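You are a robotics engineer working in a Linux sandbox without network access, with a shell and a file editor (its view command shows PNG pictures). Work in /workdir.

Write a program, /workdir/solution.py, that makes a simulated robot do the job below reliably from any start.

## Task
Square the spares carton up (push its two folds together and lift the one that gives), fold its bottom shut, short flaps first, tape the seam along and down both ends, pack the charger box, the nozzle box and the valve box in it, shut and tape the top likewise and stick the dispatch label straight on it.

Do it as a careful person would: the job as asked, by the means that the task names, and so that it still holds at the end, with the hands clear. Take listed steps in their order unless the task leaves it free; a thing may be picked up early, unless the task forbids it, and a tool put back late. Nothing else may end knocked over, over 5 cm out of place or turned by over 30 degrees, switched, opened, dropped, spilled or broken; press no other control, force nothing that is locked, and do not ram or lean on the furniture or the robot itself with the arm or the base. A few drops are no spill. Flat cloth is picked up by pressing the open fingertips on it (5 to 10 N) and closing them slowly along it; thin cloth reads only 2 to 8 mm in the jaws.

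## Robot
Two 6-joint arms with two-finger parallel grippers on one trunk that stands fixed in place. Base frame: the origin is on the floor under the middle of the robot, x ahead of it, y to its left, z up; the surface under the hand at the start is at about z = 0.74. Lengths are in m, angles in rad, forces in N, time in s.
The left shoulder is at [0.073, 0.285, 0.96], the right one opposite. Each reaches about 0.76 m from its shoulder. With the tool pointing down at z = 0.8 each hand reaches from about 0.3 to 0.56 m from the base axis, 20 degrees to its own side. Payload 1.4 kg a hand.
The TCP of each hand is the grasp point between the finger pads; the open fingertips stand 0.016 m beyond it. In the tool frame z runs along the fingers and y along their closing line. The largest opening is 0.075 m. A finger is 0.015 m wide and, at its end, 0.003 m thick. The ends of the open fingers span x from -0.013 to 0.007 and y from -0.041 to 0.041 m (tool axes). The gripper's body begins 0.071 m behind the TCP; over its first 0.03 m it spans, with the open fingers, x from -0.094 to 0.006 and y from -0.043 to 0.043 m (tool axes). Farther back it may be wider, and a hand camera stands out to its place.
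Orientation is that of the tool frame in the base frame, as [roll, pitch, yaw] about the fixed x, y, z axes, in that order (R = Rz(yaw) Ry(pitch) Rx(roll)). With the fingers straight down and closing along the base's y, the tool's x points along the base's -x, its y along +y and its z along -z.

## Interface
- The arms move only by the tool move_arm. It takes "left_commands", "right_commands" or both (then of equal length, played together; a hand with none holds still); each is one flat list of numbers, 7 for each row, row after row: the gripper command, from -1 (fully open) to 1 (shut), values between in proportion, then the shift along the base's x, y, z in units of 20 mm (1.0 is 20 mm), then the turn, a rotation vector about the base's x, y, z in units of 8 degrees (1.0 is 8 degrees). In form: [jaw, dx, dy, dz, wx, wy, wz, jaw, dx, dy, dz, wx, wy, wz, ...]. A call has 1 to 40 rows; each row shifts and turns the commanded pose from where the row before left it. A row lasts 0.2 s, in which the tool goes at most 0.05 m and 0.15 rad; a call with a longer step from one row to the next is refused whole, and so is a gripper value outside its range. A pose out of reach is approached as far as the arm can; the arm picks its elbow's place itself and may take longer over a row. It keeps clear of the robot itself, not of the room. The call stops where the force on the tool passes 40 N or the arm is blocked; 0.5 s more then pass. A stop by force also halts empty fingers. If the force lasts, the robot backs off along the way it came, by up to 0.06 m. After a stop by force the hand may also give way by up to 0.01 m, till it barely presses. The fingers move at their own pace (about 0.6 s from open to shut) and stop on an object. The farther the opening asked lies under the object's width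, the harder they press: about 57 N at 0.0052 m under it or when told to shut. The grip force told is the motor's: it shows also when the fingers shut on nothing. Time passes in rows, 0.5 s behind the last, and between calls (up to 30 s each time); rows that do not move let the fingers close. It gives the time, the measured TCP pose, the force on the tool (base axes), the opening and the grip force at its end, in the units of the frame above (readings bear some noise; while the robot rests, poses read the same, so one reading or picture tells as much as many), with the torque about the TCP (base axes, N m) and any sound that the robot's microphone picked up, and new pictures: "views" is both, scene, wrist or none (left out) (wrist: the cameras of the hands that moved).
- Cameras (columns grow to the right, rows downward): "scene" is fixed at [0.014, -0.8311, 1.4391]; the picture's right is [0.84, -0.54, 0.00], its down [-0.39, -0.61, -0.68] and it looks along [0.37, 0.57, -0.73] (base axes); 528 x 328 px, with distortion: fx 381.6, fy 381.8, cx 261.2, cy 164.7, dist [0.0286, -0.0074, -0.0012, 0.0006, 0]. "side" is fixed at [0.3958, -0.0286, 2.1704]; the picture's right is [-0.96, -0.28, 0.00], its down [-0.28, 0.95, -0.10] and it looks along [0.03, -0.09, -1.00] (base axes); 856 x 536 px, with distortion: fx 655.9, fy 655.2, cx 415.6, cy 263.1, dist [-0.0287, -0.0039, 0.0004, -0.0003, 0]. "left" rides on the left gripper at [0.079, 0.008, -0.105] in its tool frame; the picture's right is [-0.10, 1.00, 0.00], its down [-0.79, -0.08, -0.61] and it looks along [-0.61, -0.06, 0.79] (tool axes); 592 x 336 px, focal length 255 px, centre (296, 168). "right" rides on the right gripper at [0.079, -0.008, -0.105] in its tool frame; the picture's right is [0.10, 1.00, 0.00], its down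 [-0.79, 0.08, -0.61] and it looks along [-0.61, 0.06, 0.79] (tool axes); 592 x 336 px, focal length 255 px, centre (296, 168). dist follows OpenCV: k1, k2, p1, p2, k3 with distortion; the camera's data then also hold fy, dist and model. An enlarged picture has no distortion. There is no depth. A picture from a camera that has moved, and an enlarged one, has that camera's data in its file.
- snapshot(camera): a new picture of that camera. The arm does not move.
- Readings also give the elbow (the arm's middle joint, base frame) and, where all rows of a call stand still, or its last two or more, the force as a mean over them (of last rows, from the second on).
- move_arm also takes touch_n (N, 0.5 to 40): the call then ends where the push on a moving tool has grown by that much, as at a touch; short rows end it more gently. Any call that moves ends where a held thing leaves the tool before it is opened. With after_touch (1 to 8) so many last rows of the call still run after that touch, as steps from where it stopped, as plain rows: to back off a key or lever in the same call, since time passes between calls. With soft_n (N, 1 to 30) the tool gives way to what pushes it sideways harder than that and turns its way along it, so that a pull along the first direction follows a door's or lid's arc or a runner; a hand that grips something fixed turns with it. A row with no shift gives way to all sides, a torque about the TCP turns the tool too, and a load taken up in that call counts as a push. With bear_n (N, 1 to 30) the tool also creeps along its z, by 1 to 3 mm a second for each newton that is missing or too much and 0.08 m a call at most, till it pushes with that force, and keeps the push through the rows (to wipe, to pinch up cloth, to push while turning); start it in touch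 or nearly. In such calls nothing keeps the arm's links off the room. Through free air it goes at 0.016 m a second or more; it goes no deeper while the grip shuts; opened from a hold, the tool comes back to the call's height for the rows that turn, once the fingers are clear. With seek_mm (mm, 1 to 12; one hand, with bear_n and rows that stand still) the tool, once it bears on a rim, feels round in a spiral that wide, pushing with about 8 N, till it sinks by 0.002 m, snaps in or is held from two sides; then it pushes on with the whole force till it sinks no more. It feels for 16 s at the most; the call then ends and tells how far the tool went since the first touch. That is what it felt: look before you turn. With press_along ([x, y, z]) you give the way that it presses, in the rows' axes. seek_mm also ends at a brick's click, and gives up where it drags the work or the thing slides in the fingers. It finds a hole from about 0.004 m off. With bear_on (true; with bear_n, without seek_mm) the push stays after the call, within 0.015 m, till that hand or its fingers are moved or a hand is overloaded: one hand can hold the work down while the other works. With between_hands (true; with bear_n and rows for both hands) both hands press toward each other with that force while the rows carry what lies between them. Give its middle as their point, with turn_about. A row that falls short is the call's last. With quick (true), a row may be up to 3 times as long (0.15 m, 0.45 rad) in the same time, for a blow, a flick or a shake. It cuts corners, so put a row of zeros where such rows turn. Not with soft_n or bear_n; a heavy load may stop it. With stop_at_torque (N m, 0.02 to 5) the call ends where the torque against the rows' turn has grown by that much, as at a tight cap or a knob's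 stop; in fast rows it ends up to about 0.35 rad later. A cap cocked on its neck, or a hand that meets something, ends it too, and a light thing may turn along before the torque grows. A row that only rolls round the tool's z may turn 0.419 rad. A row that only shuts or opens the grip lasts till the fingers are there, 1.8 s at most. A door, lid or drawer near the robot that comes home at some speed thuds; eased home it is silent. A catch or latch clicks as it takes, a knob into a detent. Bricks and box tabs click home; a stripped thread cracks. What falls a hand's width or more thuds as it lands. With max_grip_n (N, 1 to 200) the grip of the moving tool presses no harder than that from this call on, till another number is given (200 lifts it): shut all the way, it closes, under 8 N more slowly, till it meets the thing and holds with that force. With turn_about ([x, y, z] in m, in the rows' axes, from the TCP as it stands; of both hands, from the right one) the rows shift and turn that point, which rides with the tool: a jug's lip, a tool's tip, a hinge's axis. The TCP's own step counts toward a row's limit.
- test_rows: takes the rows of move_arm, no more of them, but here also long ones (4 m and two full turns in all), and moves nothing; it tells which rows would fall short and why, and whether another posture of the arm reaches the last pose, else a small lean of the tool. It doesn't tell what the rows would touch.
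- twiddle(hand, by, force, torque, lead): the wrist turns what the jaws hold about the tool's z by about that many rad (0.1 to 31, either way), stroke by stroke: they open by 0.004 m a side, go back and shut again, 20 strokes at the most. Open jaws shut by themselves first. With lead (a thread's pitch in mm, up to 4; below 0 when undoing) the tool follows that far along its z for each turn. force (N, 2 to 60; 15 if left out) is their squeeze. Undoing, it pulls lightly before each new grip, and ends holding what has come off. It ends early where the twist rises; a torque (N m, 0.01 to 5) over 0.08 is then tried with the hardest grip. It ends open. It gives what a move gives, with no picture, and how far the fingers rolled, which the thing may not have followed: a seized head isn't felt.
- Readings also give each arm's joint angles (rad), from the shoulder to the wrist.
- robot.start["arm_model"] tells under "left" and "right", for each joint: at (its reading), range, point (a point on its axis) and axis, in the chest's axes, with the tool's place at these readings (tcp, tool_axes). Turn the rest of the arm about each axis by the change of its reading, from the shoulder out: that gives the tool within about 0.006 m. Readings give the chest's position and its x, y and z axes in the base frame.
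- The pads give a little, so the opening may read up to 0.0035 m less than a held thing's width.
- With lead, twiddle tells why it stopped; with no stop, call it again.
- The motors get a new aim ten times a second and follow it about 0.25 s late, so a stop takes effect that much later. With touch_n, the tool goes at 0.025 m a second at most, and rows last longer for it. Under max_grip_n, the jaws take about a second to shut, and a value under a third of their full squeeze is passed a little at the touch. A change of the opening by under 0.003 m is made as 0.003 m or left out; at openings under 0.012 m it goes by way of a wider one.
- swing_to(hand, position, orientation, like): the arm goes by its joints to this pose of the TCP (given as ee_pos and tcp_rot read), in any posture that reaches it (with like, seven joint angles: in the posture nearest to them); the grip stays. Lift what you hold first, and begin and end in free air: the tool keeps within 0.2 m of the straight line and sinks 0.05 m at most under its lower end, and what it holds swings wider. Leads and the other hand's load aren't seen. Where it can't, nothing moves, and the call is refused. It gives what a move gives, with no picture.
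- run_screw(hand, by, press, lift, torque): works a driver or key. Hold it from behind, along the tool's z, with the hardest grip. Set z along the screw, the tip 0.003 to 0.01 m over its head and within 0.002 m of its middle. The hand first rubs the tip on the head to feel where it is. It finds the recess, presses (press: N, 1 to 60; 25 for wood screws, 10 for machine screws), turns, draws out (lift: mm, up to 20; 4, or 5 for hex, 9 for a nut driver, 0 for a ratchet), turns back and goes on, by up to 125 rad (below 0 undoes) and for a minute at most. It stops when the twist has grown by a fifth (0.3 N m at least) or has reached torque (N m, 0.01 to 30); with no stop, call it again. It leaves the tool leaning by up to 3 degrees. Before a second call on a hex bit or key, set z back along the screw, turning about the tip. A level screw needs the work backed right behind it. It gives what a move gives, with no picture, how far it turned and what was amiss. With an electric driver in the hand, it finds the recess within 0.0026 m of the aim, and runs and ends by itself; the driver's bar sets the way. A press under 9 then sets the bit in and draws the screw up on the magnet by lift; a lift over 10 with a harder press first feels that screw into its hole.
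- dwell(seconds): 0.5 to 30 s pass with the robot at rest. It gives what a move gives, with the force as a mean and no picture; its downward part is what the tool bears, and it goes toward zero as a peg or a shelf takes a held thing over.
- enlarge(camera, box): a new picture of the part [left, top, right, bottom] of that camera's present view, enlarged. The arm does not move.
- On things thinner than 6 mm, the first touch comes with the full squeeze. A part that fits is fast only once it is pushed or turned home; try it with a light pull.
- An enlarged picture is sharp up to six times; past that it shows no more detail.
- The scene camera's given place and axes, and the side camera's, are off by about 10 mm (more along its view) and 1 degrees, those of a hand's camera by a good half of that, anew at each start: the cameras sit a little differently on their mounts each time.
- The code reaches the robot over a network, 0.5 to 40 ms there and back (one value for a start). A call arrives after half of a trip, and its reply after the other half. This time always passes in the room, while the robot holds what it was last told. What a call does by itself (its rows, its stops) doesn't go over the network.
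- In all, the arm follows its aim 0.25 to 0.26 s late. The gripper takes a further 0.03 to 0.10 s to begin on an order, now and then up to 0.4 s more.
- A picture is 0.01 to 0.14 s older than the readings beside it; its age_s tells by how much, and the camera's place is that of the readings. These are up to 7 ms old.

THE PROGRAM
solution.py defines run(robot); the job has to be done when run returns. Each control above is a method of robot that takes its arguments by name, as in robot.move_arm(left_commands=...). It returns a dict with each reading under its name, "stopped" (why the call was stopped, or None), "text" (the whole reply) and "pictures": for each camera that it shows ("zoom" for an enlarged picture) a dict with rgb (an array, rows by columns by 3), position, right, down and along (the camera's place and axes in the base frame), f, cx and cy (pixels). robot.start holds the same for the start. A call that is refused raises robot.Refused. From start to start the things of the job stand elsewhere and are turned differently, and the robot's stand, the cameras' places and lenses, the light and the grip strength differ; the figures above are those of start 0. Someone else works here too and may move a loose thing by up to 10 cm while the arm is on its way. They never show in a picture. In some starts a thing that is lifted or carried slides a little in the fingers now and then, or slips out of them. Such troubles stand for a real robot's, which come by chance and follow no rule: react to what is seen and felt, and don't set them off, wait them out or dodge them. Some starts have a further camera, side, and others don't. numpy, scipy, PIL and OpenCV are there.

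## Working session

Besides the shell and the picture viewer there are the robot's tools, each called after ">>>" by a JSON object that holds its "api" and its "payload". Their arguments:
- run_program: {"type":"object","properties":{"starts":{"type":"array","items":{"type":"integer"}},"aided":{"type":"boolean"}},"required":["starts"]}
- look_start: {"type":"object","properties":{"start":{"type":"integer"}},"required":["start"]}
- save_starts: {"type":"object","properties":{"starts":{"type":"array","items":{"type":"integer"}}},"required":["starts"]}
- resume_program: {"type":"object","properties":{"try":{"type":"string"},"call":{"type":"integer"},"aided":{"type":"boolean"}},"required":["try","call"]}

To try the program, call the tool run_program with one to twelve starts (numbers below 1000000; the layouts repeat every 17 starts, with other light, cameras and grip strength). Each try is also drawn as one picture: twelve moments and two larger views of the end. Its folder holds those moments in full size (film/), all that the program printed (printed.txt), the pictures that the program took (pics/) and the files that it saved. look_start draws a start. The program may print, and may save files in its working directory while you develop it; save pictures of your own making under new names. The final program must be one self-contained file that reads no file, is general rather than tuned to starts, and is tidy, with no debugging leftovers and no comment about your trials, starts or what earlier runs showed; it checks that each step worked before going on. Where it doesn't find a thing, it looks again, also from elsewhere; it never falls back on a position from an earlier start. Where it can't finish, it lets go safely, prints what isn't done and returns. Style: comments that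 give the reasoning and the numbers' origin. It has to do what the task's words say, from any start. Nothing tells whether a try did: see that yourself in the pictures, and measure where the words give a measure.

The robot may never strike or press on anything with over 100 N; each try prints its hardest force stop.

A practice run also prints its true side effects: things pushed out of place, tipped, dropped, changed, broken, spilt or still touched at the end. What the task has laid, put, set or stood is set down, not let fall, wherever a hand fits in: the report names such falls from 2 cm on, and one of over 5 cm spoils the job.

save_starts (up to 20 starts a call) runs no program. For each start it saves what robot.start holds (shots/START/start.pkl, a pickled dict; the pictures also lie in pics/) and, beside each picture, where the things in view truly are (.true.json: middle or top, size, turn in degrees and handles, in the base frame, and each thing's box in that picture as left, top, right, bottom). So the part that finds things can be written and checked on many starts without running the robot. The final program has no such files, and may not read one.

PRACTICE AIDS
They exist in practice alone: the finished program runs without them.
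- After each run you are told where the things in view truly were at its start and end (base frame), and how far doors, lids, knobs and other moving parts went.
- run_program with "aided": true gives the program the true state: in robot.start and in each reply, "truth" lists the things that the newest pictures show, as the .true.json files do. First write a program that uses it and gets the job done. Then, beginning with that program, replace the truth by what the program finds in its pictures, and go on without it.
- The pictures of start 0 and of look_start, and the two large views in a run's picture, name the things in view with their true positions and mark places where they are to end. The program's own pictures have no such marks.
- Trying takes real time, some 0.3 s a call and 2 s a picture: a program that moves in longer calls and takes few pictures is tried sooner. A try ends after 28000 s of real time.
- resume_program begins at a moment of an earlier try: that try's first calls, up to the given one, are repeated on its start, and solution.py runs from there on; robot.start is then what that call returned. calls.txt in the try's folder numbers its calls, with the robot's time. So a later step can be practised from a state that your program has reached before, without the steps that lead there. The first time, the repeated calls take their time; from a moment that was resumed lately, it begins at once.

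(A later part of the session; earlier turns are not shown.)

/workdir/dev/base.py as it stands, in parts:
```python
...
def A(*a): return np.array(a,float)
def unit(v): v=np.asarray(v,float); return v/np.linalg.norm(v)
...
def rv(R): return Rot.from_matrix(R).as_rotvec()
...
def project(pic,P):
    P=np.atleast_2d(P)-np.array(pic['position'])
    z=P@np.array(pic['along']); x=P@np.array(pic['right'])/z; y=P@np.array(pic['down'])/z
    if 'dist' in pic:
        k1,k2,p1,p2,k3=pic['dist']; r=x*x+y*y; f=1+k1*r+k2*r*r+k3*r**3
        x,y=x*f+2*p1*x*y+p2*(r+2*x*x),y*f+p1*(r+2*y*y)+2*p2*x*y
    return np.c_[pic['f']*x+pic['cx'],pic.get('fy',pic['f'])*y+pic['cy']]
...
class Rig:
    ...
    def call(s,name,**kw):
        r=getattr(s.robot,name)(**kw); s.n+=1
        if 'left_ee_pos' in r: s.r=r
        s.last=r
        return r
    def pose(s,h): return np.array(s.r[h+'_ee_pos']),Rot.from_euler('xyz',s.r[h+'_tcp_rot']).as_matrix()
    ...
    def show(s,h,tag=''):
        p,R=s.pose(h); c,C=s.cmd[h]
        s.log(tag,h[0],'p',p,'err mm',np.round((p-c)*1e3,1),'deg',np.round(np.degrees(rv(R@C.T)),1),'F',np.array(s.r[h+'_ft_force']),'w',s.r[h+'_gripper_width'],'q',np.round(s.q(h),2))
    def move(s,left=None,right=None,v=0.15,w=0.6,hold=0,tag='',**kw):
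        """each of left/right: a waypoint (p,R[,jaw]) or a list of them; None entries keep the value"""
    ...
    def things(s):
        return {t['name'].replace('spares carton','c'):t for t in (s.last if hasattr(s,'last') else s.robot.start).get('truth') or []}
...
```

>>> {"api": "run_program", "payload": {"starts": [4,15]}}

```text
start 4: the program ran to its end; ended at 196 s after 84 calls; force stops 0; side effects: none; picture: runs/006_start4/film.png
truly, at the start (base frame, m): charger box middle [0.402, 0.14, 0.76], turned -97.0 degrees; spares carton inside top [0.484, -0.135, 0.828], turned -99.0 degrees; nozzle box middle [0.519, 0.137, 0.756], turned -25.0 degrees; valve box middle [0.545, 0.242, 0.758], turned 143.0 degrees; dispatch label middle [0.63, 0.07, 0.815], turned -90.0 degrees; spares carton front bottom flap middle [0.436, -0.127, 0.742], turned to 0.0 degrees (shut 90.0, open 0.0); spares carton left bottom flap middle [0.445, -0.093, 0.749], turned to 0.0 degrees (shut 90.0, open 0.0); spares carton back bottom flap middle [0.408, -0.294, 0.752], turned to 0.0 degrees (shut 90.0, open 0.0); spares carton right bottom flap middle [0.407, -0.33, 0.745], turned to -0.0 degrees (shut 90.0, open 0.0); spares carton left wall middle [0.534, -0.107, 0.749], turned to 2.0 degrees (shut 90.0, open 0.0); spares carton back wall middle [0.501, -0.309, 0.752], turned to 178.0 degrees (shut 90.0, open 0.0); spares carton right wall middle [0.495, -0.344, 0.745], turned to 2.0 degrees (shut 90.0, open 0.0); spares carton left top flap middle [0.623, -0.121, 0.749], turned to 0.0 degrees (shut 90.0, open 0.0); spares carton front top flap middle [0.621, -0.157, 0.742], turned to 0.0 degrees (shut 90.0, open 0.0); spares carton back top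 flap middle [0.594, -0.324, 0.752], turned to 0.0 degrees (shut 90.0, open 0.0); label feeder middle [0.656, 0.07, 0.777], turned -90.0 degrees
truly, at the end (base frame, m): charger box middle [0.402, 0.14, 0.76], turned -97.0 degrees; spares carton inside top [0.484, -0.135, 0.828], turned -99.0 degrees; nozzle box middle [0.519, 0.137, 0.756], turned -25.0 degrees; valve box middle [0.545, 0.242, 0.758], turned 143.0 degrees; dispatch label middle [0.63, 0.07, 0.815], turned -90.0 degrees; spares carton back bottom flap middle [0.408, -0.294, 0.752], turned to 0.0 degrees (shut 90.0, open 0.0); spares carton back wall middle [0.501, -0.309, 0.752], turned to 178.0 degrees (shut 90.0, open 0.0); spares carton right bottom flap middle [0.407, -0.33, 0.745], turned to -0.0 degrees (shut 90.0, open 0.0); spares carton right wall middle [0.495, -0.344, 0.745], turned to 2.0 degrees (shut 90.0, open 0.0); spares carton back top flap middle [0.594, -0.324, 0.752], turned to 0.0 degrees (shut 90.0, open 0.0); spares carton front bottom flap middle [0.436, -0.127, 0.742], turned to 0.0 degrees (shut 90.0, open 0.0); spares carton left bottom flap middle [0.445, -0.093, 0.749], turned to 0.0 degrees (shut 90.0, open 0.0); spares carton left wall middle [0.534, -0.107, 0.749], turned to 2.0 degrees (shut 90.0, open 0.0); red tape gun middle [0.529, -0.576, 0.769], turned 10.0 degrees; spares carton front top flap middle [0.621, -0.157, 0.742], turned to 0.0 degrees (shut 90.0, open 0.0)
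truly, parts that move: spares carton front bottom flap turns from 90 (shut) to 0 (open) degrees: 0 at the start, 0 to 0 on the way, 0 at the end; spares carton left bottom flap turns from 90 (shut) to 0 (open) degrees: 0 at the start, 0 to 0 on the way, 0 at the end; spares carton back bottom flap turns from 90 (shut) to 0 (open) degrees: 0 at the start, 0 to 0 on the way, 0 at the end; spares carton right bottom flap turns from 90 (shut) to 0 (open) degrees: -0 at the start, -0 to -0 on the way, -0 at the end; spares carton left wall turns from 90 (shut) to 0 (open) degrees: 2 at the start, 2 to 2 on the way, 2 at the end; spares carton back wall turns from 90 (shut) to 0 (open) degrees: 178 at the start, 178 to 178 on the way, 178 at the end; spares carton right wall turns from 90 (shut) to 0 (open) degrees: 2 at the start, 2 to 2 on the way, 2 at the end; spares carton left top flap turns from 90 (shut) to 0 (open) degrees: 0 at the start, 0 to 0 on the way, 0 at the end

start 15: the program ran to its end; ended at 192 s after 84 calls; force stops 0; side effects: none; picture: runs/006_start15/film.png
truly, at the start (base frame, m): spares carton middle [0.503, -0.178, 0.742], turned -77.0 degrees; charger box middle [0.349, 0.073, 0.76], turned -100.0 degrees; spares carton inside top [0.459, -0.188, 0.828], turned -77.0 degrees; nozzle box middle [0.549, 0.16, 0.756], turned 135.0 degrees; valve box middle [0.421, 0.191, 0.758], turned 83.0 degrees; dispatch label middle [0.661, 0.017, 0.815], turned -105.0 degrees; spares carton left bottom flap middle [0.407, -0.163, 0.749], turned to 0.0 degrees (shut 90.0, open 0.0); spares carton front bottom flap middle [0.411, -0.198, 0.742], turned to 0.0 degrees (shut 90.0, open 0.0); spares carton left wall middle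 [0.495, -0.143, 0.749], turned to 2.0 degrees (shut 90.0, open 0.0); spares carton back bottom flap middle [0.448, -0.364, 0.752], turned to 0.0 degrees (shut 90.0, open 0.0); spares carton left top flap middle [0.583, -0.124, 0.749], turned to 0.0 degrees (shut 90.0, open 0.0); spares carton front top flap middle [0.594, -0.157, 0.742], turned to 0.0 degrees (shut 90.0, open 0.0)
truly, at the end (base frame, m): spares carton middle [0.503, -0.178, 0.742], turned -77.0 degrees; charger box middle [0.349, 0.073, 0.76], turned -100.0 degrees; spares carton inside top [0.459, -0.188, 0.828], turned -77.0 degrees; nozzle box middle [0.549, 0.16, 0.756], turned 135.0 degrees; valve box middle [0.421, 0.191, 0.758], turned 83.0 degrees; dispatch label middle [0.661, 0.017, 0.815], turned -105.0 degrees
truly, parts that move: spares carton left bottom flap turns from 90 (shut) to 0 (open) degrees: 0 at the start, 0 to 0 on the way, 0 at the end; spares carton front bottom flap turns from 90 (shut) to 0 (open) degrees: 0 at the start, 0 to 0 on the way, 0 at the end; spares carton left wall turns from 90 (shut) to 0 (open) degrees: 2 at the start, 2 to 2 on the way, 2 at the end; spares carton back bottom flap turns from 90 (shut) to 0 (open) degrees: 0 at the start, 0 to 0 on the way, 0 at the end; spares carton left top flap turns from 90 (shut) to 0 (open) degrees: 0 at the start, 0 to 0 on the way, 0 at the end; spares carton front top flap turns from 90 (shut) to 0 (open) degrees: 0 at the start, 0 to 0 on the way, 0 at the end; spares carton back wall turns from 90 (shut) to 0 (open) degrees: 178 at the start, 178 to 178 on the way, 178 at the end; spares carton back top flap turns from 90 (shut) to 0 (open) degrees: 0 at the start, 0 to 0 on the way, 0 at the end
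```

```bash
cd /workdir; ls runs; for d in $(ls -d runs/* | tail -2); do grep -c TEXT $d/log.txt; grep TEXT $d/log.txt | head -5 | cut -c1-250; tail -4 $d/log.txt; done
```

```text
002_start16
004_start10
005_start10
006_start15
006_start4
0
[83 184s]  l p [0.294 0.22  1.005] err mm [ 1.2  3.  -4.6] deg [0.6 0.3 0.8] F [ 0.9  0.6 -2.1] w 0.0749 q [ 0.52 -0.48  2.18  0.9   2.03  0.7 ]
[83 184s]  r p [ 0.414 -0.288  1.13 ] err mm [ -2.   -1.1 -10.5] deg [-1.7  1.7 -0. ] F [-0.6  0.4 -2.9] w 0.0749 q [ 0.27 -0.51  2.19  0.21  1.87 -0.98]
[84 192s]  l p [0.421 0.223 1.149] err mm [-5.8 -0.6 -6.4] deg [ 1.7  1.4 -0.9] F [-2.1 -0.4 -3.1] w 0.0749 q [ 0.23 -0.34  1.82  0.77  1.86  1.87]
[84 192s]  r p [ 0.499 -0.259  1.21 ] err mm [-3.2 -0.1  3. ] deg [ 0.3 -0.2  0.8] F [-2.7 -1.8 -4.7] w 0.0749 q [ 0.36 -0.05  1.55  0.4   2.11 -0.88]
0
[83 192s]  l p [0.455 0.476 1.113] err mm [-0.6 -1.3  4.6] deg [0.  0.  0.7] F [-0.3 -1.5  3.2] w 0.0751 q [-0.31 -0.05  1.66  0.58  1.66 -0.86]
[83 192s]  r p [ 0.389 -0.27   0.999] err mm [ 3.   1.1 -1.6] deg [ 0.4 -0.9 -0.6] F [1.  2.2 0.3] w 0.0751 q [ 0.4  -0.24  2.18  0.54  2.4   0.88]
[84 196s]  l p [0.376 0.431 1.094] err mm [7.1 5.5 1.6] deg [ 0.3 -1.   1.7] F [2.5 1.8 2.3] w 0.0751 q [-0.25 -0.23  1.74  0.99  1.6  -1.41]
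[84 196s]  r p [ 0.448 -0.322  1.124] err mm [ -3.2  -1.5 -16.9] deg [-0.2  2.4 -0.5] F [ 0.   1.1 -2.1] w 0.0751 q [ 0.19 -0.28  1.97  0.31  2.33  0.64]
```

```bash
cd /workdir && cat > dev/fitkin.py <<'EOF'
import sys; sys.path.insert(0,'/workdir/dev')
from base import *
from scipy.optimize import least_squares
import glob
def Ry(a): c,s=np.cos(a),np.sin(a); return np.array([[c,0,s],[0,1,0],[-s,0,c]])
def Rz(a): c,s=np.cos(a),np.sin(a); return np.array([[c,-s,0],[s,c,0],[0,0,1]])
def Rx(a): c,s=np.cos(a),np.sin(a); return np.array([[1,0,0],[0,c,-s],[0,s,c]])
def fk(P,h,q):
    sg=1 if h=='right' else -1
    bx,by,bz,r0,l1,l2x,l2z,l3,l3z,l4,off,o2,o3,o4,o5,o6=P
    R=Rz(sg*q[0]); p=A(bx,-sg*by,bz)+R@A(r0,0,0)
    R=R@Ry(q[1]+o2); p=p+R@A(0,0,l1)
    R=R@Ry(q[2]-np.pi/2+o3); p=p+R@A(l2x,0,l2z)
    R=R@Ry(q[3]+o4); p=p+R@A(l3,0,l3z)
    R=R@Rz(-sg*(q[4]-np.pi/2+o5))
    R=R@Rx(sg*q[5]+o6)
    p=p+R@A(l4,0,-off)
    return p,R@np.column_stack([-Z,Y,X])
if __name__=='__main__':
    S=[]
    for f in glob.glob('runs/006*/data.pkl'):
        m,data=pickle.load(open(f,'rb'))
        for cmd,q,r1,r2,v in data:
            for h in('left','right'):
                S.append((h,np.array(r1[h+'_joint angles'])[J],np.array(r1[h+'_ee_pos']),Rot.from_euler('xyz',r1[h+'_tcp_rot']).as_matrix()))
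    P0=[.06,.3,.96,.02,.264,.245,.06,.074,0,.166,.044,0,0,0,0,0]
    for h,q,p,R in S[:2]: print(h,fk(P0,h,q),p,R)
    def res(P): 
        o=[]
        for h,q,p,R in S:
            pp,RR=fk(P,h,q); o.append(np.r_[pp-p,0.2*rv(RR@R.T)])
        return np.ravel(o)
    r=least_squares(res,P0); np.set_printoptions(precision=5); print(r.x, r.fun.reshape(-1,6).std(0))
EOF
python3 dev/fitkin.py
```

```text
left (array([0.371, 0.231, 1.021]), array([[-0.717, -0.648,  0.257],
       [-0.55 ,  0.753,  0.361],
       [-0.428,  0.118, -0.896]])) [0.371 0.23  1.02 ] [[-0.718 -0.646  0.258]
 [-0.549  0.754  0.361]
 [-0.428  0.118 -0.896]]
right (array([ 0.363, -0.301,  1.104]), array([[-0.615,  0.528,  0.586],
       [ 0.601,  0.795, -0.085],
       [-0.51 ,  0.3  , -0.806]])) [ 0.363 -0.301  1.103] [[-0.615  0.528  0.585]
 [ 0.601  0.795 -0.086]
 [-0.511  0.299 -0.806]]
[ 0.05995  0.29997  0.95999  0.02003  0.26396  0.24791  0.04638  0.07405  0.00002  0.16631  0.04397  0.00008 -0.05568  0.05566  0.      -0.00005] [0.0002  0.00025 0.00031 0.00018 0.00023 0.00021]
```

```bash
cd /workdir && cat > dev/kin.py <<'EOF'
import numpy as np
from scipy.spatial.transform import Rotation as Rot
X,Y,Z=np.eye(3)
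def Ry(a): c,s=np.cos(a),np.sin(a); return np.array([[c,0,s],[0,1,0],[-s,0,c]])
def Rz(a): c,s=np.cos(a),np.sin(a); return np.array([[c,-s,0],[s,c,0],[0,0,1]])
def Rx(a): c,s=np.cos(a),np.sin(a); return np.array([[1,0,0],[0,c,-s],[0,s,c]])
LIM=np.array([[-2.58309, 3.01942], [-1.53589, 2.05949], [0.03491, 3.05433], [-1.53589, 1.53589], [0.03491, 3.10669], [-2.05949, 2.05949]])
UP,FORE,BEND,L3,L4,OFF=0.264,np.hypot(.245,.06),np.arctan2(.06,.245),0.074,0.1663,0.044
TOOL=np.column_stack([-Z,Y,X])
def chain(h,q):
    sg=1 if h=='right' else -1
    b=np.array([.06,-sg*.3,.96]); R1=Rz(sg*q[0]); sh=b+R1[:,0]*.02
    R2=R1@Ry(q[1]); el=sh+R2[:,2]*UP
    R3=R2@Ry(q[2]-np.pi/2); wr=el+R3@np.array([.245,0,.06])
    R4=R3@Ry(q[3]); w5=wr+R4[:,0]*L3
    R5=R4@Rz(-sg*(q[4]-np.pi/2)); R6=R5@Rx(sg*q[5])
    p=w5+R6@np.array([L4,0,-OFF])
    return p,R6@TOOL,np.array([b,sh,el,wr,w5,w5]),np.array([sg*Z,R1[:,1],R1[:,1],R1[:,1],-sg*R4[:,2],sg*R5[:,0]])
def fk(h,q): return chain(h,q)[:2]
def jac(h,q):
    p,R,pts,ax=chain(h,q); return np.vstack([np.cross(ax,p-pts).T,ax.T])
def ik(h,p,R):
    """returns q, and reach slack (m; negative: out of reach)"""
    sg=1 if h=='right' else -1
    w5=p-R[:,2]*L4-R[:,0]*OFF-np.array([.06,-sg*.3,.96])
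    a=np.arctan2(w5[1],w5[0]); R6=Rz(-a)@R@TOOL.T
    z=R6[:,0]; pitch=np.arctan2(-z[2],z[0])
    if pitch<-2: pitch+=2*np.pi
    yaw=np.arcsin(np.clip(z[1],-1,1))
    M=Rz(-yaw)@Ry(-pitch)@R6; roll=np.arctan2(M[2,1],M[1,1])
    r=np.hypot(w5[0],w5[1])-.02-L3*np.cos(pitch); hgt=w5[2]+L3*np.sin(pitch)
    d=np.hypot(r,hgt); slack=UP+FORE-d
    c=np.clip((d*d-UP**2-FORE**2)/(2*UP*FORE),-1,1); e=np.arccos(c)
    q2=np.arctan2(r,hgt)-np.arctan2(FORE*np.sin(e),UP+FORE*c)
    q3=e+BEND
    q4=pitch-(q2+q3-np.pi/2)
    return np.array([sg*a,q2,q3,q4,np.pi/2-sg*yaw,sg*roll]),slack
def margin(q): return np.minimum(q-LIM[:,0],LIM[:,1]-q)
EOF
cat > dev/fiterr.py <<'EOF'
import sys; sys.path.insert(0,'/workdir/dev')
from base import *
import kin,glob
for f in glob.glob('runs/006*/data.pkl'):
    m,data=pickle.load(open(f,'rb'))
    for h in('left','right'):
        E=[];S=[];Q=[];T=[];E2=[];V=[]
        prev=None
        for cmd,q,r1,r2,v in data:
            qc,_=kin.ik(h,*cmd[h]); qm,_=kin.ik(h,np.array(r1[h+'_ee_pos']),Rot.from_euler('xyz',r1[h+'_tcp_rot']).as_matrix())
            assert np.abs(qm-np.array(r1[h+'_joint angles'])[J]).max()<0.01
            if prev is not None:
                E.append(qm-qc); S.append(qc-prev); Q.append(qc); V.append(v)
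                T.append(kin.jac(h,qm).T@np.r_[r1[h+'_ft_force'],r1[h+'_wrist_torque']])
                if r2: E2.append(np.array(r2[h+'_joint angles'])[J]-np.array(r1[h+'_joint angles'])[J])
            prev=qc
        E,S,Q,T=map(np.array,(E,S,Q,T))
        print(f,h,'creep',np.abs(E2).mean(0))
        for j in range(6):
            k=np.abs(S[:,j])>0.08
            M=np.c_[np.ones(k.sum()),np.sign(S[k,j])]
            c=np.linalg.lstsq(M,E[k,j],rcond=None)[0]
            kp=np.polyfit(E[:,j],T[:,j],1)
            print(' j',j+1,'bias %.4f lag %.4f resid %.4f'%(*c,(E[k,j]-M@c).std()),' tau=%.1f e %+.2f resid %.2f'%(*kp,(T[:,j]-np.polyval(kp,E[:,j])).std()))
        if h=='right':
            np.savez(f.replace('data.pkl','e.npz'),E=E,S=S,Q=Q,V=V)
EOF
python3 dev/fiterr.py
```

```text
runs/006_start4/data.pkl left creep [0.001 0.    0.001 0.004 0.004 0.007]
 j 1 bias -0.0006 lag -0.0087 resid 0.0030  tau=30.1 e -0.05 resid 0.29
 j 2 bias 0.0025 lag -0.0115 resid 0.0053  tau=-12.3 e +0.11 resid 0.67
 j 3 bias 0.0033 lag -0.0149 resid 0.0069  tau=61.4 e -0.10 resid 0.65
 j 4 bias -0.0056 lag -0.0187 resid 0.0074  tau=-5.1 e -0.01 resid 0.77
 j 5 bias -0.0033 lag -0.0189 resid 0.0057  tau=2.2 e +0.04 resid 0.16
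 j 6 bias -0.0014 lag -0.0193 resid 0.0058  tau=3.2 e -0.02 resid 0.10
runs/006_start4/data.pkl right creep [0.001 0.    0.002 0.004 0.006 0.008]
 j 1 bias -0.0034 lag -0.0051 resid 0.0026  tau=23.4 e +0.06 resid 0.34
 j 2 bias -0.0003 lag -0.0131 resid 0.0063  tau=-0.4 e +0.15 resid 0.57
 j 3 bias 0.0033 lag -0.0131 resid 0.0068  tau=58.4 e -0.09 resid 0.50
 j 4 bias 0.0022 lag -0.0188 resid 0.0066  tau=1.7 e +0.17 resid 0.66
 j 5 bias -0.0018 lag -0.0189 resid 0.0070  tau=0.7 e -0.00 resid 0.16
 j 6 bias -0.0008 lag -0.0159 resid 0.0061  tau=2.8 e +0.00 resid 0.12
runs/006_start15/data.pkl left creep [0.001 0.    0.001 0.004 0.005 0.009]
 j 1 bias -0.0015 lag -0.0037 resid 0.0039  tau=30.5 e +0.14 resid 0.49
 j 2 bias 0.0015 lag -0.0150 resid 0.0065  tau=-3.0 e +0.09 resid 0.57
 j 3 bias -0.0018 lag -0.0135 resid 0.0082  tau=55.8 e +0.07 resid 0.64
 j 4 bias 0.0044 lag -0.0204 resid 0.0063  tau=-6.7 e +0.08 resid 0.76
 j 5 bias -0.0028 lag -0.0182 resid 0.0064  tau=1.7 e -0.01 resid 0.15
 j 6 bias -0.0069 lag -0.0189 resid 0.0075  tau=1.4 e +0.00 resid 0.11
runs/006_start15/data.pkl right creep [0.001 0.    0.001 0.005 0.003 0.006]
 j 1 bias 0.0019 lag -0.0048 resid 0.0035  tau=35.2 e -0.08 resid 0.45
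 j 2 bias -0.0026 lag -0.0154 resid 0.0072  tau=-3.0 e +0.14 resid 0.58
 j 3 bias -0.0043 lag -0.0151 resid 0.0115  tau=51.6 e +0.31 resid 0.63
 j 4 bias 0.0096 lag -0.0205 resid 0.0106  tau=-9.9 e +0.16 resid 0.71
 j 5 bias -0.0006 lag -0.0189 resid 0.0062  tau=0.7 e +0.01 resid 0.18
 j 6 bias 0.0006 lag -0.0193 resid 0.0073  tau=1.6 e +0.01 resid 0.11
```

```bash
cd /workdir && cat > solution.py <<'EOF'
import sys; sys.path.insert(0,'/workdir/dev')
from base import *
import kin
def run(robot):
    g=Rig(robot); rng=np.random.default_rng(2); data=[]
    T=g.things(); c=np.array(T['c left wall']['centre']); c[1]-=0.08
    cam=A(0.079,0,-0.105); al=unit(A(-.61,0,.79))
    park={'left':A(-.7,-.3,2.0,1.2,1.57,0),'right':A(-.7,-.3,2.0,1.2,1.57,0)}
    def goq(h,qq,v=0.25):
        q0,_=kin.ik(h,*g.cmd[h])
        g.move(**{h:[kin.fk(h,q0+(qq-q0)*f) for f in np.linspace(0,1,7)[1:]]},v=v,w=0.75)
    def ok(h,qq):
        p,R,pts,_=kin.chain(h,qq); o=p+R@cam; d=R@al
        if d[2]>-0.45: return False
        hit=o+d*(0.74-o[2])/d[2]
        return kin.margin(qq).min()>0.1 and p[2]>0.92 and o[2]>0.97 and pts[4][2]>0.97 and 0.22<p[0]<0.52 and pts[3][0]>0.16 and o[0]>0.15 and np.linalg.norm(hit-c)<0.11 and R[2,2]<0.1
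    for h,o in(('right','left'),('left','right')):
        goq(o,park[o]); q=kin.ik(h,*g.cmd[h])[0]
        cand=[]
        while len(cand)<20:
            qq=rng.uniform([-.8,-.8,.5,-.8,.3,-2],[1.3,1.2,2.8,1.5,2.8,2])
            if ok(h,qq): cand.append(qq)
        while cand:
            i=np.argmin([np.abs(x-q).max() for x in cand]); q0=q; q=cand.pop(i)
            if min(kin.fk(h,q0+(q-q0)*f)[0][2] for f in np.linspace(0,1,9))<0.88: q=q0; continue
            goq(h,q); g.call('dwell',seconds=0.5)
            r=g.call('snapshot',camera=h)
            data.append((h,g.q(h),g.pose(h),r['pictures'][h],q-q0))
    pickle.dump((T,robot.start['pictures'],data),open('data.pkl','wb'))
EOF
```

```text
(no output)
```

>>> {"api": "run_program", "payload": {"starts": [10,9,27], "aided": true}}

```text
start 10: the program ran to its end; ended at 132 s after 122 calls; force stops 0; side effects: none; picture: runs/007_start10/film.png
truly, at the start (base frame, m): spares carton middle [0.445, -0.135, 0.742], turned -90.0 degrees; charger box middle [0.581, 0.213, 0.76], turned -68.0 degrees; spares carton inside top [0.4, -0.135, 0.828], turned -90.0 degrees; nozzle box middle [0.454, 0.089, 0.756], turned -167.0 degrees; valve box middle [0.403, 0.227, 0.758], turned -20.0 degrees; dispatch label middle [0.58, 0.07, 0.815], turned -90.0 degrees; spares carton front bottom flap middle [0.351, -0.135, 0.742], turned to 0.0 degrees (shut 90.0, open 0.0); spares carton left bottom flap middle [0.355, -0.1, 0.749], turned to 0.0 degrees (shut 90.0, open 0.0); spares carton back bottom flap middle [0.351, -0.305, 0.752], turned to 0.0 degrees (shut 90.0, open 0.0); spares carton left wall middle [0.445, -0.1, 0.749], turned to 2.0 degrees (shut 90.0, open 0.0); spares carton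 back wall middle [0.445, -0.305, 0.752], turned to 178.0 degrees (shut 90.0, open 0.0); spares carton front top flap middle [0.539, -0.135, 0.742], turned to 0.0 degrees (shut 90.0, open 0.0); spares carton left top flap middle [0.535, -0.1, 0.749], turned to 0.0 degrees (shut 90.0, open 0.0); spares carton back top flap middle [0.539, -0.305, 0.752], turned to 0.0 degrees (shut 90.0, open 0.0); label feeder middle [0.606, 0.07, 0.777], turned -90.0 degrees; red tape gun middle [0.479, -0.576, 0.769], turned 10.0 degrees
truly, at the end (base frame, m): charger box middle [0.581, 0.213, 0.76], turned -68.0 degrees; spares carton inside top [0.4, -0.135, 0.828], turned -90.0 degrees; nozzle box middle [0.454, 0.089, 0.756], turned -167.0 degrees; valve box middle [0.403, 0.227, 0.758], turned -20.0 degrees; dispatch label middle [0.58, 0.07, 0.815], turned -90.0 degrees; spares carton left bottom flap middle [0.355, -0.1, 0.749], turned to 0.0 degrees (shut 90.0, open 0.0); spares carton front bottom flap middle [0.351, -0.135, 0.742], turned to 0.0 degrees (shut 90.0, open 0.0); spares carton left wall middle [0.445, -0.1, 0.749], turned to 2.0 degrees (shut 90.0, open 0.0); spares carton back bottom flap middle [0.351, -0.305, 0.752], turned to 0.0 degrees (shut 90.0, open 0.0); spares carton left top flap middle [0.535, -0.1, 0.749], turned to 0.0 degrees (shut 90.0, open 0.0); spares carton back wall middle [0.445, -0.305, 0.752], turned to 178.0 degrees (shut 90.0, open 0.0); spares carton front top flap middle [0.539, -0.135, 0.742], turned to 0.0 degrees (shut 90.0, open 0.0); spares carton back top flap middle [0.539, -0.305, 0.752], turned to 0.0 degrees (shut 90.0, open 0.0); label feeder middle [0.606, 0.07, 0.777], turned -90.0 degrees; red tape gun middle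 [0.479, -0.576, 0.769], turned 10.0 degrees
truly, parts that move: spares carton front bottom flap turns from 90 (shut) to 0 (open) degrees: 0 at the start, 0 to 0 on the way, 0 at the end; spares carton left bottom flap turns from 90 (shut) to 0 (open) degrees: 0 at the start, 0 to 0 on the way, 0 at the end; spares carton back bottom flap turns from 90 (shut) to 0 (open) degrees: 0 at the start, 0 to 0 on the way, 0 at the end; spares carton left wall turns from 90 (shut) to 0 (open) degrees: 2 at the start, 2 to 2 on the way, 2 at the end; spares carton back wall turns from 90 (shut) to 0 (open) degrees: 178 at the start, 178 to 178 on the way, 178 at the end; spares carton front top flap turns from 90 (shut) to 0 (open) degrees: 0 at the start, 0 to 0 on the way, 0 at the end; spares carton left top flap turns from 90 (shut) to 0 (open) degrees: 0 at the start, 0 to 0 on the way, 0 at the end; spares carton back top flap turns from 90 (shut) to 0 (open) degrees: 0 at the start, 0 to 0 on the way, 0 at the end

start 9: the program ran to its end; ended at 137 s after 122 calls; force stops 0; side effects: none; picture: runs/007_start9/film.png
truly, at the start (base frame, m): spares carton middle [0.495, -0.235, 0.742], turned -90.0 degrees; charger box middle [0.421, 0.123, 0.76], turned 141.0 degrees; spares carton inside top [0.45, -0.235, 0.828], turned -90.0 degrees; nozzle box middle [0.486, 0.005, 0.756], turned 114.0 degrees; valve box middle [0.581, 0.149, 0.758], turned -85.0 degrees; dispatch label middle [0.63, -0.03, 0.815], turned -90.0 degrees; spares carton left bottom flap middle [0.405, -0.2, 0.749], turned to 0.0 degrees (shut 90.0, open 0.0); spares carton front bottom flap middle [0.401, -0.235, 0.742], turned to 0.0 degrees (shut 90.0, open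 0.0); spares carton left wall middle [0.495, -0.2, 0.749], turned to 2.0 degrees (shut 90.0, open 0.0); spares carton back bottom flap middle [0.401, -0.405, 0.752], turned to 0.0 degrees (shut 90.0, open 0.0); spares carton right bottom flap middle [0.405, -0.44, 0.745], turned to -0.0 degrees (shut 90.0, open 0.0); spares carton back wall middle [0.495, -0.405, 0.752], turned to 178.0 degrees (shut 90.0, open 0.0); spares carton left top flap middle [0.585, -0.2, 0.749], turned to 0.0 degrees (shut 90.0, open 0.0); spares carton front top flap middle [0.589, -0.235, 0.742], turned to 0.0 degrees (shut 90.0, open 0.0); spares carton right wall middle [0.495, -0.44, 0.745], turned to 2.0 degrees (shut 90.0, open 0.0); spares carton back top flap middle [0.589, -0.405, 0.752], turned to 0.0 degrees (shut 90.0, open 0.0)
truly, at the end (base frame, m): spares carton middle [0.495, -0.235, 0.742], turned -90.0 degrees; charger box middle [0.421, 0.123, 0.76], turned 141.0 degrees; spares carton inside top [0.45, -0.235, 0.828], turned -90.0 degrees; nozzle box middle [0.486, 0.005, 0.756], turned 114.0 degrees; valve box middle [0.581, 0.149, 0.758], turned -85.0 degrees; dispatch label middle [0.63, -0.03, 0.815], turned -90.0 degrees; spares carton back bottom flap middle [0.401, -0.405, 0.752], turned to 0.0 degrees (shut 90.0, open 0.0); spares carton right bottom flap middle [0.405, -0.44, 0.745], turned to -0.0 degrees (shut 90.0, open 0.0); label feeder middle [0.656, -0.03, 0.777], turned -90.0 degrees; spares carton back wall middle [0.495, -0.405, 0.752], turned to 178.0 degrees (shut 90.0, open 0.0); spares carton right wall middle [0.495, -0.44, 0.745], turned to 2.0 degrees (shut 90.0, open 0.0); spares carton front bottom flap middle [0.401, -0.235, 0.742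], turned to 0.0 degrees (shut 90.0, open 0.0); spares carton left bottom flap middle [0.405, -0.2, 0.749], turned to 0.0 degrees (shut 90.0, open 0.0); spares carton left wall middle [0.495, -0.2, 0.749], turned to 2.0 degrees (shut 90.0, open 0.0); spares carton left top flap middle [0.585, -0.2, 0.749], turned to 0.0 degrees (shut 90.0, open 0.0); spares carton right top flap middle [0.585, -0.44, 0.745], turned to -0.0 degrees (shut 90.0, open 0.0)
truly, parts that move: spares carton left bottom flap turns from 90 (shut) to 0 (open) degrees: 0 at the start, 0 to 0 on the way, 0 at the end; spares carton front bottom flap turns from 90 (shut) to 0 (open) degrees: 0 at the start, 0 to 0 on the way, 0 at the end; spares carton left wall turns from 90 (shut) to 0 (open) degrees: 2 at the start, 2 to 2 on the way, 2 at the end; spares carton back bottom flap turns from 90 (shut) to 0 (open) degrees: 0 at the start, 0 to 0 on the way, 0 at the end; spares carton right bottom flap turns from 90 (shut) to 0 (open) degrees: -0 at the start, -0 to -0 on the way, -0 at the end; spares carton back wall turns from 90 (shut) to 0 (open) degrees: 178 at the start, 178 to 178 on the way, 178 at the end; spares carton left top flap turns from 90 (shut) to 0 (open) degrees: 0 at the start, 0 to 0 on the way, 0 at the end; spares carton front top flap turns from 90 (shut) to 0 (open) degrees: 0 at the start, 0 to 0 on the way, 0 at the end

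start 27: the program ran to its end; ended at 134 s after 122 calls; force stops 0; side effects: none; picture: runs/007_start27/film.png
truly, at the start (base frame, m): spares carton middle [0.445, -0.135, 0.742], turned -90.0 degrees; charger box middle [0.581, 0.213, 0.76], turned -68.0 degrees; spares carton inside top [0.4, -0.135, 0.828], turned -90.0 degrees; nozzle box middle [0.454, 0.089, 0.756], turned -167.0 degrees; valve box middle [0.403, 0.227, 0.758], turned -20.0 degrees; dispatch label middle [0.58, 0.07, 0.815], turned -90.0 degrees; spares carton left bottom flap middle [0.355, -0.1, 0.749], turned to 0.0 degrees (shut 90.0, open 0.0); spares carton front bottom flap middle [0.351, -0.135, 0.742], turned to 0.0 degrees (shut 90.0, open 0.0); spares carton left wall middle [0.445, -0.1, 0.749], turned to 2.0 degrees (shut 90.0, open 0.0); spares carton back bottom flap middle [0.351, -0.305, 0.752], turned to 0.0 degrees (shut 90.0, open 0.0); label feeder middle [0.606, 0.07, 0.777], turned -90.0 degrees; spares carton right bottom flap middle [0.355, -0.34, 0.745], turned to -0.0 degrees (shut 90.0, open 0.0); spares carton back wall middle [0.445, -0.305, 0.752], turned to 178.0 degrees (shut 90.0, open 0.0); spares carton left top flap middle [0.535, -0.1, 0.749], turned to 0.0 degrees (shut 90.0, open 0.0); spares carton front top flap middle [0.539, -0.135, 0.742], turned to 0.0 degrees (shut 90.0, open 0.0); spares carton right wall middle [0.445, -0.34, 0.745], turned to 2.0 degrees (shut 90.0, open 0.0)
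truly, at the end (base frame, m): charger box middle [0.581, 0.213, 0.76], turned -68.0 degrees; spares carton inside top [0.4, -0.135, 0.828], turned -90.0 degrees; nozzle box middle [0.454, 0.089, 0.756], turned -167.0 degrees; valve box middle [0.403, 0.227, 0.758], turned -20.0 degrees; dispatch label middle [0.58, 0.07, 0.815], turned -90.0 degrees; spares carton left bottom flap middle [0.355, -0.1, 0.749], turned to 0.0 degrees (shut 90.0, open 0.0); spares carton front bottom flap middle [0.351, -0.135, 0.742], turned to 0.0 degrees (shut 90.0, open 0.0); spares carton left wall middle [0.445, -0.1, 0.749], turned to 2.0 degrees (shut 90.0, open 0.0); spares carton back bottom flap middle [0.351, -0.305, 0.752], turned to 0.0 degrees (shut 90.0, open 0.0); spares carton left top flap middle [0.535, -0.1, 0.749], turned to 0.0 degrees (shut 90.0, open 0.0); spares carton back wall middle [0.445, -0.305, 0.752], turned to 178.0 degrees (shut 90.0, open 0.0); spares carton front top flap middle [0.539, -0.135, 0.742], turned to 0.0 degrees (shut 90.0, open 0.0); spares carton right bottom flap middle [0.355, -0.34, 0.745], turned to -0.0 degrees (shut 90.0, open 0.0); spares carton right wall middle [0.445, -0.34, 0.745], turned to 2.0 degrees (shut 90.0, open 0.0); spares carton back top flap middle [0.539, -0.305, 0.752], turned to 0.0 degrees (shut 90.0, open 0.0); spares carton right top flap middle [0.535, -0.34, 0.745], turned to -0.0 degrees (shut 90.0, open 0.0)
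truly, parts that move: spares carton left bottom flap turns from 90 (shut) to 0 (open) degrees: 0 at the start, 0 to 0 on the way, 0 at the end; spares carton front bottom flap turns from 90 (shut) to 0 (open) degrees: 0 at the start, 0 to 0 on the way, 0 at the end; spares carton left wall turns from 90 (shut) to 0 (open) degrees: 2 at the start, 2 to 2 on the way, 2 at the end; spares carton back bottom flap turns from 90 (shut) to 0 (open) degrees: 0 at the start, 0 to 0 on the way, 0 at the end; spares carton right bottom flap turns from 90 (shut) to 0 (open) degrees: -0 at the start, -0 to -0 on the way, -0 at the end; spares carton back wall turns from 90 (shut) to 0 (open) degrees: 178 at the start, 178 to 178 on the way, 178 at the end; spares carton left top flap turns from 90 (shut) to 0 (open) degrees: 0 at the start, 0 to 0 on the way, 0 at the end; spares carton front top flap turns from 90 (shut) to 0 (open) degrees: 0 at the start, 0 to 0 on the way, 0 at the end
```

```bash
cd /workdir; ls runs; for d in $(ls -d runs/* | tail -3); do grep -c TEXT $d/log.txt; grep TEXT $d/log.txt | head -5 | cut -c1-250;  done
python3 - <<'EOF'
import pickle,cv2,numpy as np
T,P,data=pickle.load(open('/workdir/runs/007_start10/data.pkl','rb'))
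ims=[cv2.resize(d[3]['rgb'][:,:,::-1],None,fx=.66,fy=.66,interpolation=cv2.INTER_AREA) for d in data[::3][:12]]
cv2.imwrite('/workdir/pics/sheet.png',np.vstack([np.hstack(ims[i:i+4]) for i in range(0,12,4)]))
EOF
```

```text
002_start16
004_start10
005_start10
006_start15
006_start4
007_start10
007_start27
007_start9
0
0
0
```

View /workdir/pics/sheet.png

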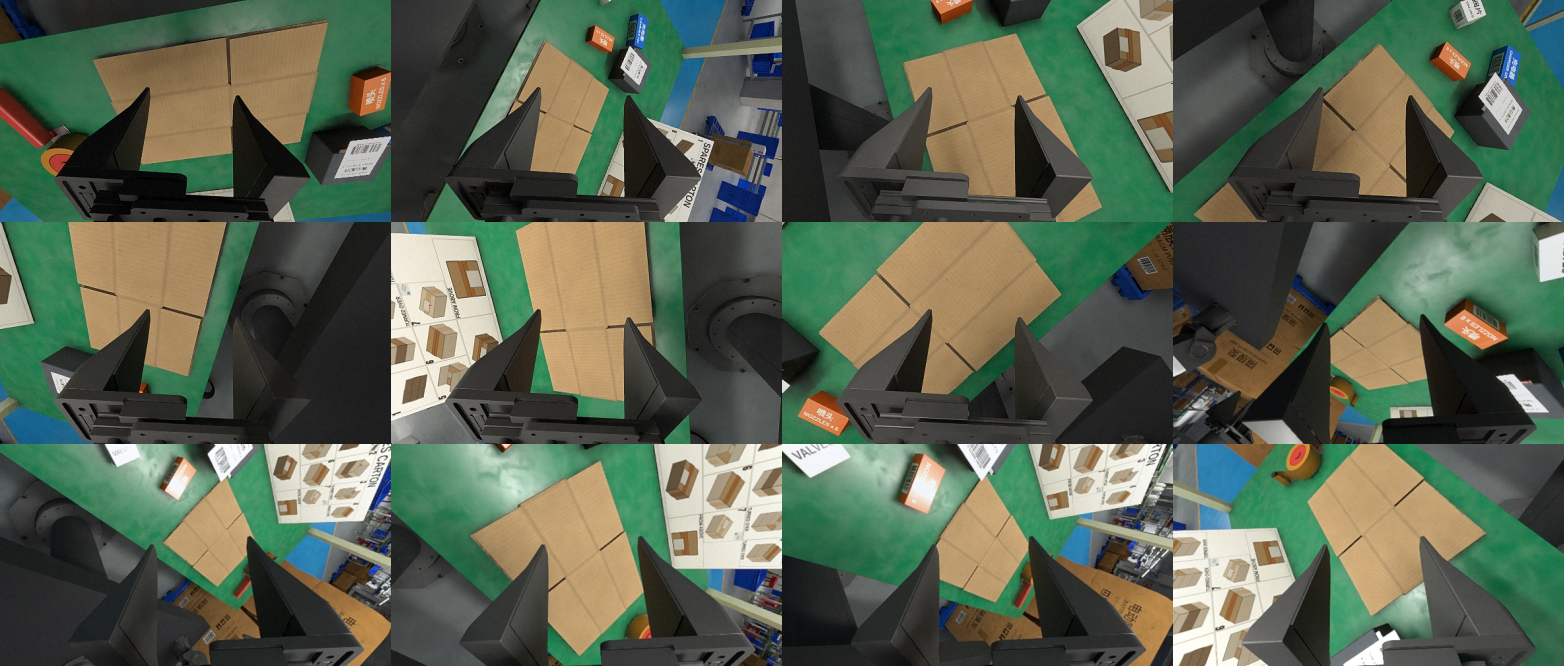

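```bash
cd /workdir && cat > dev/ortho.py <<'EOF'
import sys; sys.path.insert(0,'/workdir/dev')
from base import *
def load(f):
    p=json.load(open(f+'.json')); p['rgb']=cv2.imread(f+'.png')[:,:,::-1]; return p
def ortho(pic,o,u,v,ext,res=0.0005):
    a=np.arange(ext[0],ext[1],res); b=np.arange(ext[2],ext[3],res)
    P=np.array(o)+a[None,:,None]*np.array(u)+b[:,None,None]*np.array(v)
    uv=project(pic,P.reshape(-1,3)).reshape(len(b),len(a),2).astype(np.float32)
    im=cv2.remap(np.ascontiguousarray(pic['rgb']),uv[...,0],uv[...,1],cv2.INTER_CUBIC)
    return im
def grid(im,ext,res,step=0.02):
    im=im.copy()
    for x in np.arange(np.ceil(ext[0]/step)*step,ext[1],step):
        c=int(round((x-ext[0])/res)); im[::4,min(c,im.shape[1]-1)]=255; cv2.putText(im,'%d'%round(x*1000),(c+1,10),0,0.35,(255,255,0),1)
    for y in np.arange(np.ceil(ext[2]/step)*step,ext[3],step):
        c=int(round((y-ext[2])/res)); im[min(c,im.shape[0]-1),::4]=255; cv2.putText(im,'%d'%round(y*1000),(1,c-1),0,0.35,(255,255,0),1)
    return im
EOF
cat > dev/camfit.py <<'EOF'
import sys; sys.path.insert(0,'/workdir/dev')
from base import *
import kin
from scipy.optimize import least_squares
from scipy.ndimage import map_coordinates
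def segs(G):
    lf,sf,g1,g2=G   # long flap edge, short flap edge, gaps
    # carton frame: u along the long side from the left fold, v across, z
    S=[]
    for s in(1,-1):
        S+=[((.01,s*lf,.7435),(.16,s*lf,.7435),(0,s)),((.25,s*lf,.7535),(.40,s*lf,.7535),(0,s)),
            ((g1,s*.055,.7435),(g1,s*.125,.7435),(-1,0)),((.41-g2,s*.055,.7515),(.41-g2,s*.125,.7515),(1,0))]
    return S
def campose(pic,x):
    C=np.column_stack([pic['right'],pic['down'],pic['along']]); C=Rot.from_matrix(C).as_matrix()
    C=Rot.from_rotvec(x[3:6]).as_matrix()@C
    return dict(pic,position=np.array(pic['position'])+x[:3],right=C[:,0],down=C[:,1],along=C[:,2])
def measure(pic,pts,nrm,tan,rng):
    rgb=pic['rgb'].astype(np.float32); F=cv2.GaussianBlur(rgb,(0,0),0.6); 
    uv=project(pic,pts); t=project(pic,pts+tan*.002)-uv; n=np.c_[t[:,1],-t[:,0]]; n/=np.linalg.norm(n,axis=1)[:,None]
    n*=np.sign(((project(pic,pts+nrm*.002)-uv)*n).sum(1))[:,None]
    s=np.arange(-rng-3,rng+3.01,0.5); P=uv[:,None]+s[None,:,None]*n[:,None]
    c=np.stack([map_coordinates(F[...,k],[P[...,1],P[...,0]],order=1,cval=0) for k in range(3)],-1)
    f=(c[...,0]-c[...,1])/(c.sum(-1)+20)
    tanm=(f>0.03)&(c[...,0]>c[...,2]*1.2)&(c[...,0]>70); gr=(f<-0.04)&(c[...,1]>c[...,2])
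    d=c[...,0]-c[...,1]; gd=d[:,4:-8]-d[:,8:-4]
    ok=tanm[:,:-12]&gr[:,12:]
    sc=np.where(ok,gd,0); i=sc.argmax(1); good=(sc.max(1)>10)&(i>0)&(i<sc.shape[1]-1); i=np.clip(i,1,sc.shape[1]-2); r=np.arange(len(i))
    a,b,cc=gd[r,i-1],gd[r,i],gd[r,i+1]; off=np.clip(0.5*(a-cc)/(a-2*b+cc-1e-9),-1,1)
    return uv+(s[i+6]+0.5*off)[:,None]*n,n,good
def world(T,G):
    t=T['c left wall']; ax=-unit(t['axis']); ax[2]=0; u=np.cross(ax,Z); o=np.array(t['centre'])-u*0.085; o[2]=0
    P=[];N=[];Tn=[];I=[]
    for i,(a,b,n) in enumerate(segs(G)):
        for f in np.linspace(0,1,14):
            p=np.array(a)*(1-f)+np.array(b)*f; P.append(o+u*p[0]+ax*p[1]+Z*p[2]); N.append(u*n[0]+ax*n[1]); Tn.append(u*n[1]-ax*n[0]); I.append(i)
    return map(np.array,(P,N,Tn,I))
if __name__=='__main__':
  for run in sys.argv[1:]:
    T,P0,data=pickle.load(open(run+'/data.pkl','rb')); G=[.135,.131,.003,.003]
    P,N,Tn,I=world(T,G); out=[]
    for h,q,(p,R),pic,dq in data:
        x=np.zeros(6)
        for rng in(35,20,8,4,3):
            uv,n,good=measure(campose(pic,x),P,N,Tn,rng)
            f=lambda x:np.r_[((project(campose(pic,x),P)-uv)*n).sum(1)[good],x[:3]/0.05,x[3:]/.2]
            r=least_squares(f,x,loss='soft_l1',f_scale=0.5); x=r.x
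        sd=np.sqrt(np.diag(np.linalg.inv(r.jac.T@r.jac)))*0.5
        c=campose(pic,x); dR=Rot.from_rotvec(x[3:]).as_matrix(); tcp=c['position']+dR@(p-pic['position'])
        out.append((h,q,dq,pic,uv[good],n[good],np.where(good)[0],x,sd))
        if run.endswith('10'): print(h[0],np.round(q,1),'n',good.sum(),'rms %.2f'%r.fun[:-6].std(),'tcp',np.round((tcp-p)*1e3),'rot tool',np.round(np.degrees(R.T@x[3:]),1),'sd %.0f'%(sd[:3].max()*1e3))
    pickle.dump((T,out),open(run+'/meas.pkl','wb'))
EOF
python3 dev/camfit.py runs/007_start10 runs/007_start9 runs/007_start27
```

```text
r [0.1 0.2 1.8 1.2 1.5 0.4] n 84 rms 0.25 tcp [4. 1. 3.] rot tool [ 0.4  2.3 -1.1] sd 1
r [-0.2  0.1  2.   1.1  1.1  0.3] n 71 rms 0.54 tcp [6. 1. 4.] rot tool [-0.   2.1  0. ] sd 2
r [-0.5 -0.1  2.   1.3  0.8  0.6] n 84 rms 0.57 tcp [13. -2.  7.] rot tool [0.7 2.4 0.5] sd 3
r [-0.  -0.4  2.1  1.1  0.9  1.1] n 62 rms 0.32 tcp [ 5.  5. -8.] rot tool [1.2 0.2 0.2] sd 8
r [ 0.3 -0.3  2.1  1.   1.2  1.4] n 61 rms 0.18 tcp [ 6. -0. -6.] rot tool [ 2.1 -0.2 -0.1] sd 10
r [0.2 0.1 1.7 1.1 0.9 1.8] n 34 rms 0.13 tcp [-2. -3. -6.] rot tool [ 1.1 -0.4 -0.3] sd 20
r [-0.2  0.   2.4  0.4  0.7  1.9] n 69 rms 0.44 tcp [ 3. -0. -2.] rot tool [ 1.2 -0.1  0.5] sd 2
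r [ 0.4 -0.3  2.4  0.4  1.4  1.6] n 57 rms 0.50 tcp [ 7. -4. -3.] rot tool [ 3.8  0.1 -0.4] sd 10
r [-0.6 -0.2  2.3  1.   0.5  1.2] n 83 rms 0.30 tcp [10. -2.  3.] rot tool [0.9 1.1 1.4] sd 4
r [-0.   0.5  1.7  1.3  0.9  0.6] n 50 rms 0.22 tcp [10. -4.  6.] rot tool [0.1 1.4 0.3] sd 2
r [ 0.4 -0.3  2.3  0.9  1.6 -0.4] n 63 rms 0.44 tcp [ 0. -6.  0.] rot tool [-1.5  2.3 -1.1] sd 2
r [-0.1 -0.3  2.2  1.   1.4 -0.6] n 88 rms 0.63 tcp [1. 3. 0.] rot tool [-1.8  1.7 -0.7] sd 1
r [ 0.5 -0.2  2.2  0.9  1.8 -1.1] n 56 rms 0.58 tcp [ 0. -2. -3.] rot tool [-2.3  1.1 -1.6] sd 3
r [ 0.5  0.4  1.7  1.1  2.  -1.1] n 42 rms 0.24 tcp [ 8. -3.  3.] rot tool [-3.4  0.6 -2.7] sd 19
r [ 0.9 -0.2  2.2  1.2  2.2 -0.5] n 46 rms 0.46 tcp [ 9. -3.  9.] rot tool [-2.9  3.3 -3.3] sd 4
r [ 0.7  0.1  2.   1.   2.2 -0.5] n 61 rms 0.49 tcp [ 4. -6.  3.] rot tool [-2.1  1.9 -3.3] sd 3
r [ 1.2  0.3  2.1  1.   2.8 -0.6] n 92 rms 0.44 tcp [10. -4. -4.] rot tool [-1.5  1.4 -4.2] sd 2
r [ 0.7  0.6  1.5  1.   2.3 -1.7] n 62 rms 0.07 tcp [  1. -10.  -5.] rot tool [-1.9 -0.5 -2.7] sd 2
r [ 0.5  0.1  2.   0.9  2.1 -1.9] n 63 rms 0.14 tcp [-0. -6. -3.] rot tool [-1.7 -1.2 -2.3] sd 4
r [ 0.6 -0.2  1.9  0.9  2.  -1.8] n 88 rms 0.24 tcp [ 3. -9. -8.] rot tool [-2.2 -1.3 -2.3] sd 2
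l [ 0.4  0.7  1.1  1.3  1.  -0.1] n 98 rms 0.35 tcp [ -2.  -7. -10.] rot tool [-0.5  0.8 -3.6] sd 1
l [ 0.5  0.2  1.8  1.1  1.1 -0.3] n 64 rms 0.39 tcp [ -1.  -7. -18.] rot tool [ 0.2  0.6 -3.9] sd 3
l [ 0.5 -0.2  2.1  0.9  1.2 -0.8] n 102 rms 0.37 tcp [ -5. -12. -20.] rot tool [ 0.6  0.7 -3.4] sd 1
l [ 0.6 -0.2  1.9  0.9  1.8 -1.3] n 101 rms 0.22 tcp [ -0.   1. -24.] rot tool [ 1.6  0.4 -2.2] sd 2
l [ 0.5 -0.4  1.9  1.   1.5 -1.6] n 92 rms 0.20 tcp [ -1.  -2. -24.] rot tool [ 1.8 -0.3 -2.6] sd 2
l [ 0.3  0.3  1.4  1.3  1.4 -1.6] n 74 rms 0.12 tcp [ -5.  -4. -15.] rot tool [ 2.  -0.2 -2.8] sd 3
l [ 0.7  0.7  1.   1.3  1.6 -1.4] n 73 rms 0.22 tcp [ -1.   6. -16.] rot tool [ 2.5  0.  -2.5] sd 2
l [ 1.1  0.6  1.3  0.9  2.1 -0.9] n 102 rms 0.40 tcp [  3.  10. -22.] rot tool [ 1.   1.  -1.1] sd 1
l [ 1.1  0.2  1.3  1.3  2.2 -1.4] n 78 rms 0.41 tcp [  1.  14. -26.] rot tool [ 0.9  0.5 -1.9] sd 7
l [ 1.1  0.   1.8  0.5  2.2 -1.9] n 79 rms 0.42 tcp [ 18.   9. -20.] rot tool [ 2.6 -1.6 -1.2] sd 3
l [ 0.6 -0.2  2.3  0.3  1.6 -1.6] n 87 rms 0.38 tcp [  1.  -0. -24.] rot tool [ 2.1 -0.2 -2.1] sd 2
l [1.  0.6 1.3 1.  1.5 0.4] n 91 rms 0.83 tcp [  8.   8. -19.] rot tool [-1.3  1.1 -2.7] sd 1
l [0.7 0.6 1.5 0.8 0.9 0.9] n 63 rms 0.75 tcp [  6.   5. -23.] rot tool [-0.2  0.1 -3.5] sd 2
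l [0.4 0.8 1.2 0.9 0.6 1.3] n 98 rms 0.41 tcp [  8.  -3. -11.] rot tool [-1.2 -0.6 -4.2] sd 1
l [0.3 0.7 1.  1.2 0.6 1.7] n 87 rms 0.28 tcp [  6.  -3. -17.] rot tool [-1.  -0.8 -4. ] sd 2
l [0.4 0.3 1.1 1.4 0.6 1.7] n 112 rms 0.25 tcp [ 11.   1. -19.] rot tool [-0.8 -0.7 -4.3] sd 3
l [ 0.3 -0.   1.4  1.3  0.6  1.8] n 94 rms 0.24 tcp [  7.   7. -36.] rot tool [-0.3  0.7 -3.8] sd 5
l [0.5 0.7 1.4 0.8 0.5 1.9] n 90 rms 0.25 tcp [  8.   0. -15.] rot tool [-0.7 -1.3 -4.2] sd 1
l [0.7 0.8 1.  0.9 1.1 1.4] n 77 rms 0.37 tcp [  8.   5. -16.] rot tool [-1.8 -0.7 -3.3] sd 2
l [0.9 0.6 1.2 0.8 1.5 1.9] n 59 rms 0.47 tcp [ 11.  11. -21.] rot tool [-1.7 -1.6 -2.4] sd 2
```

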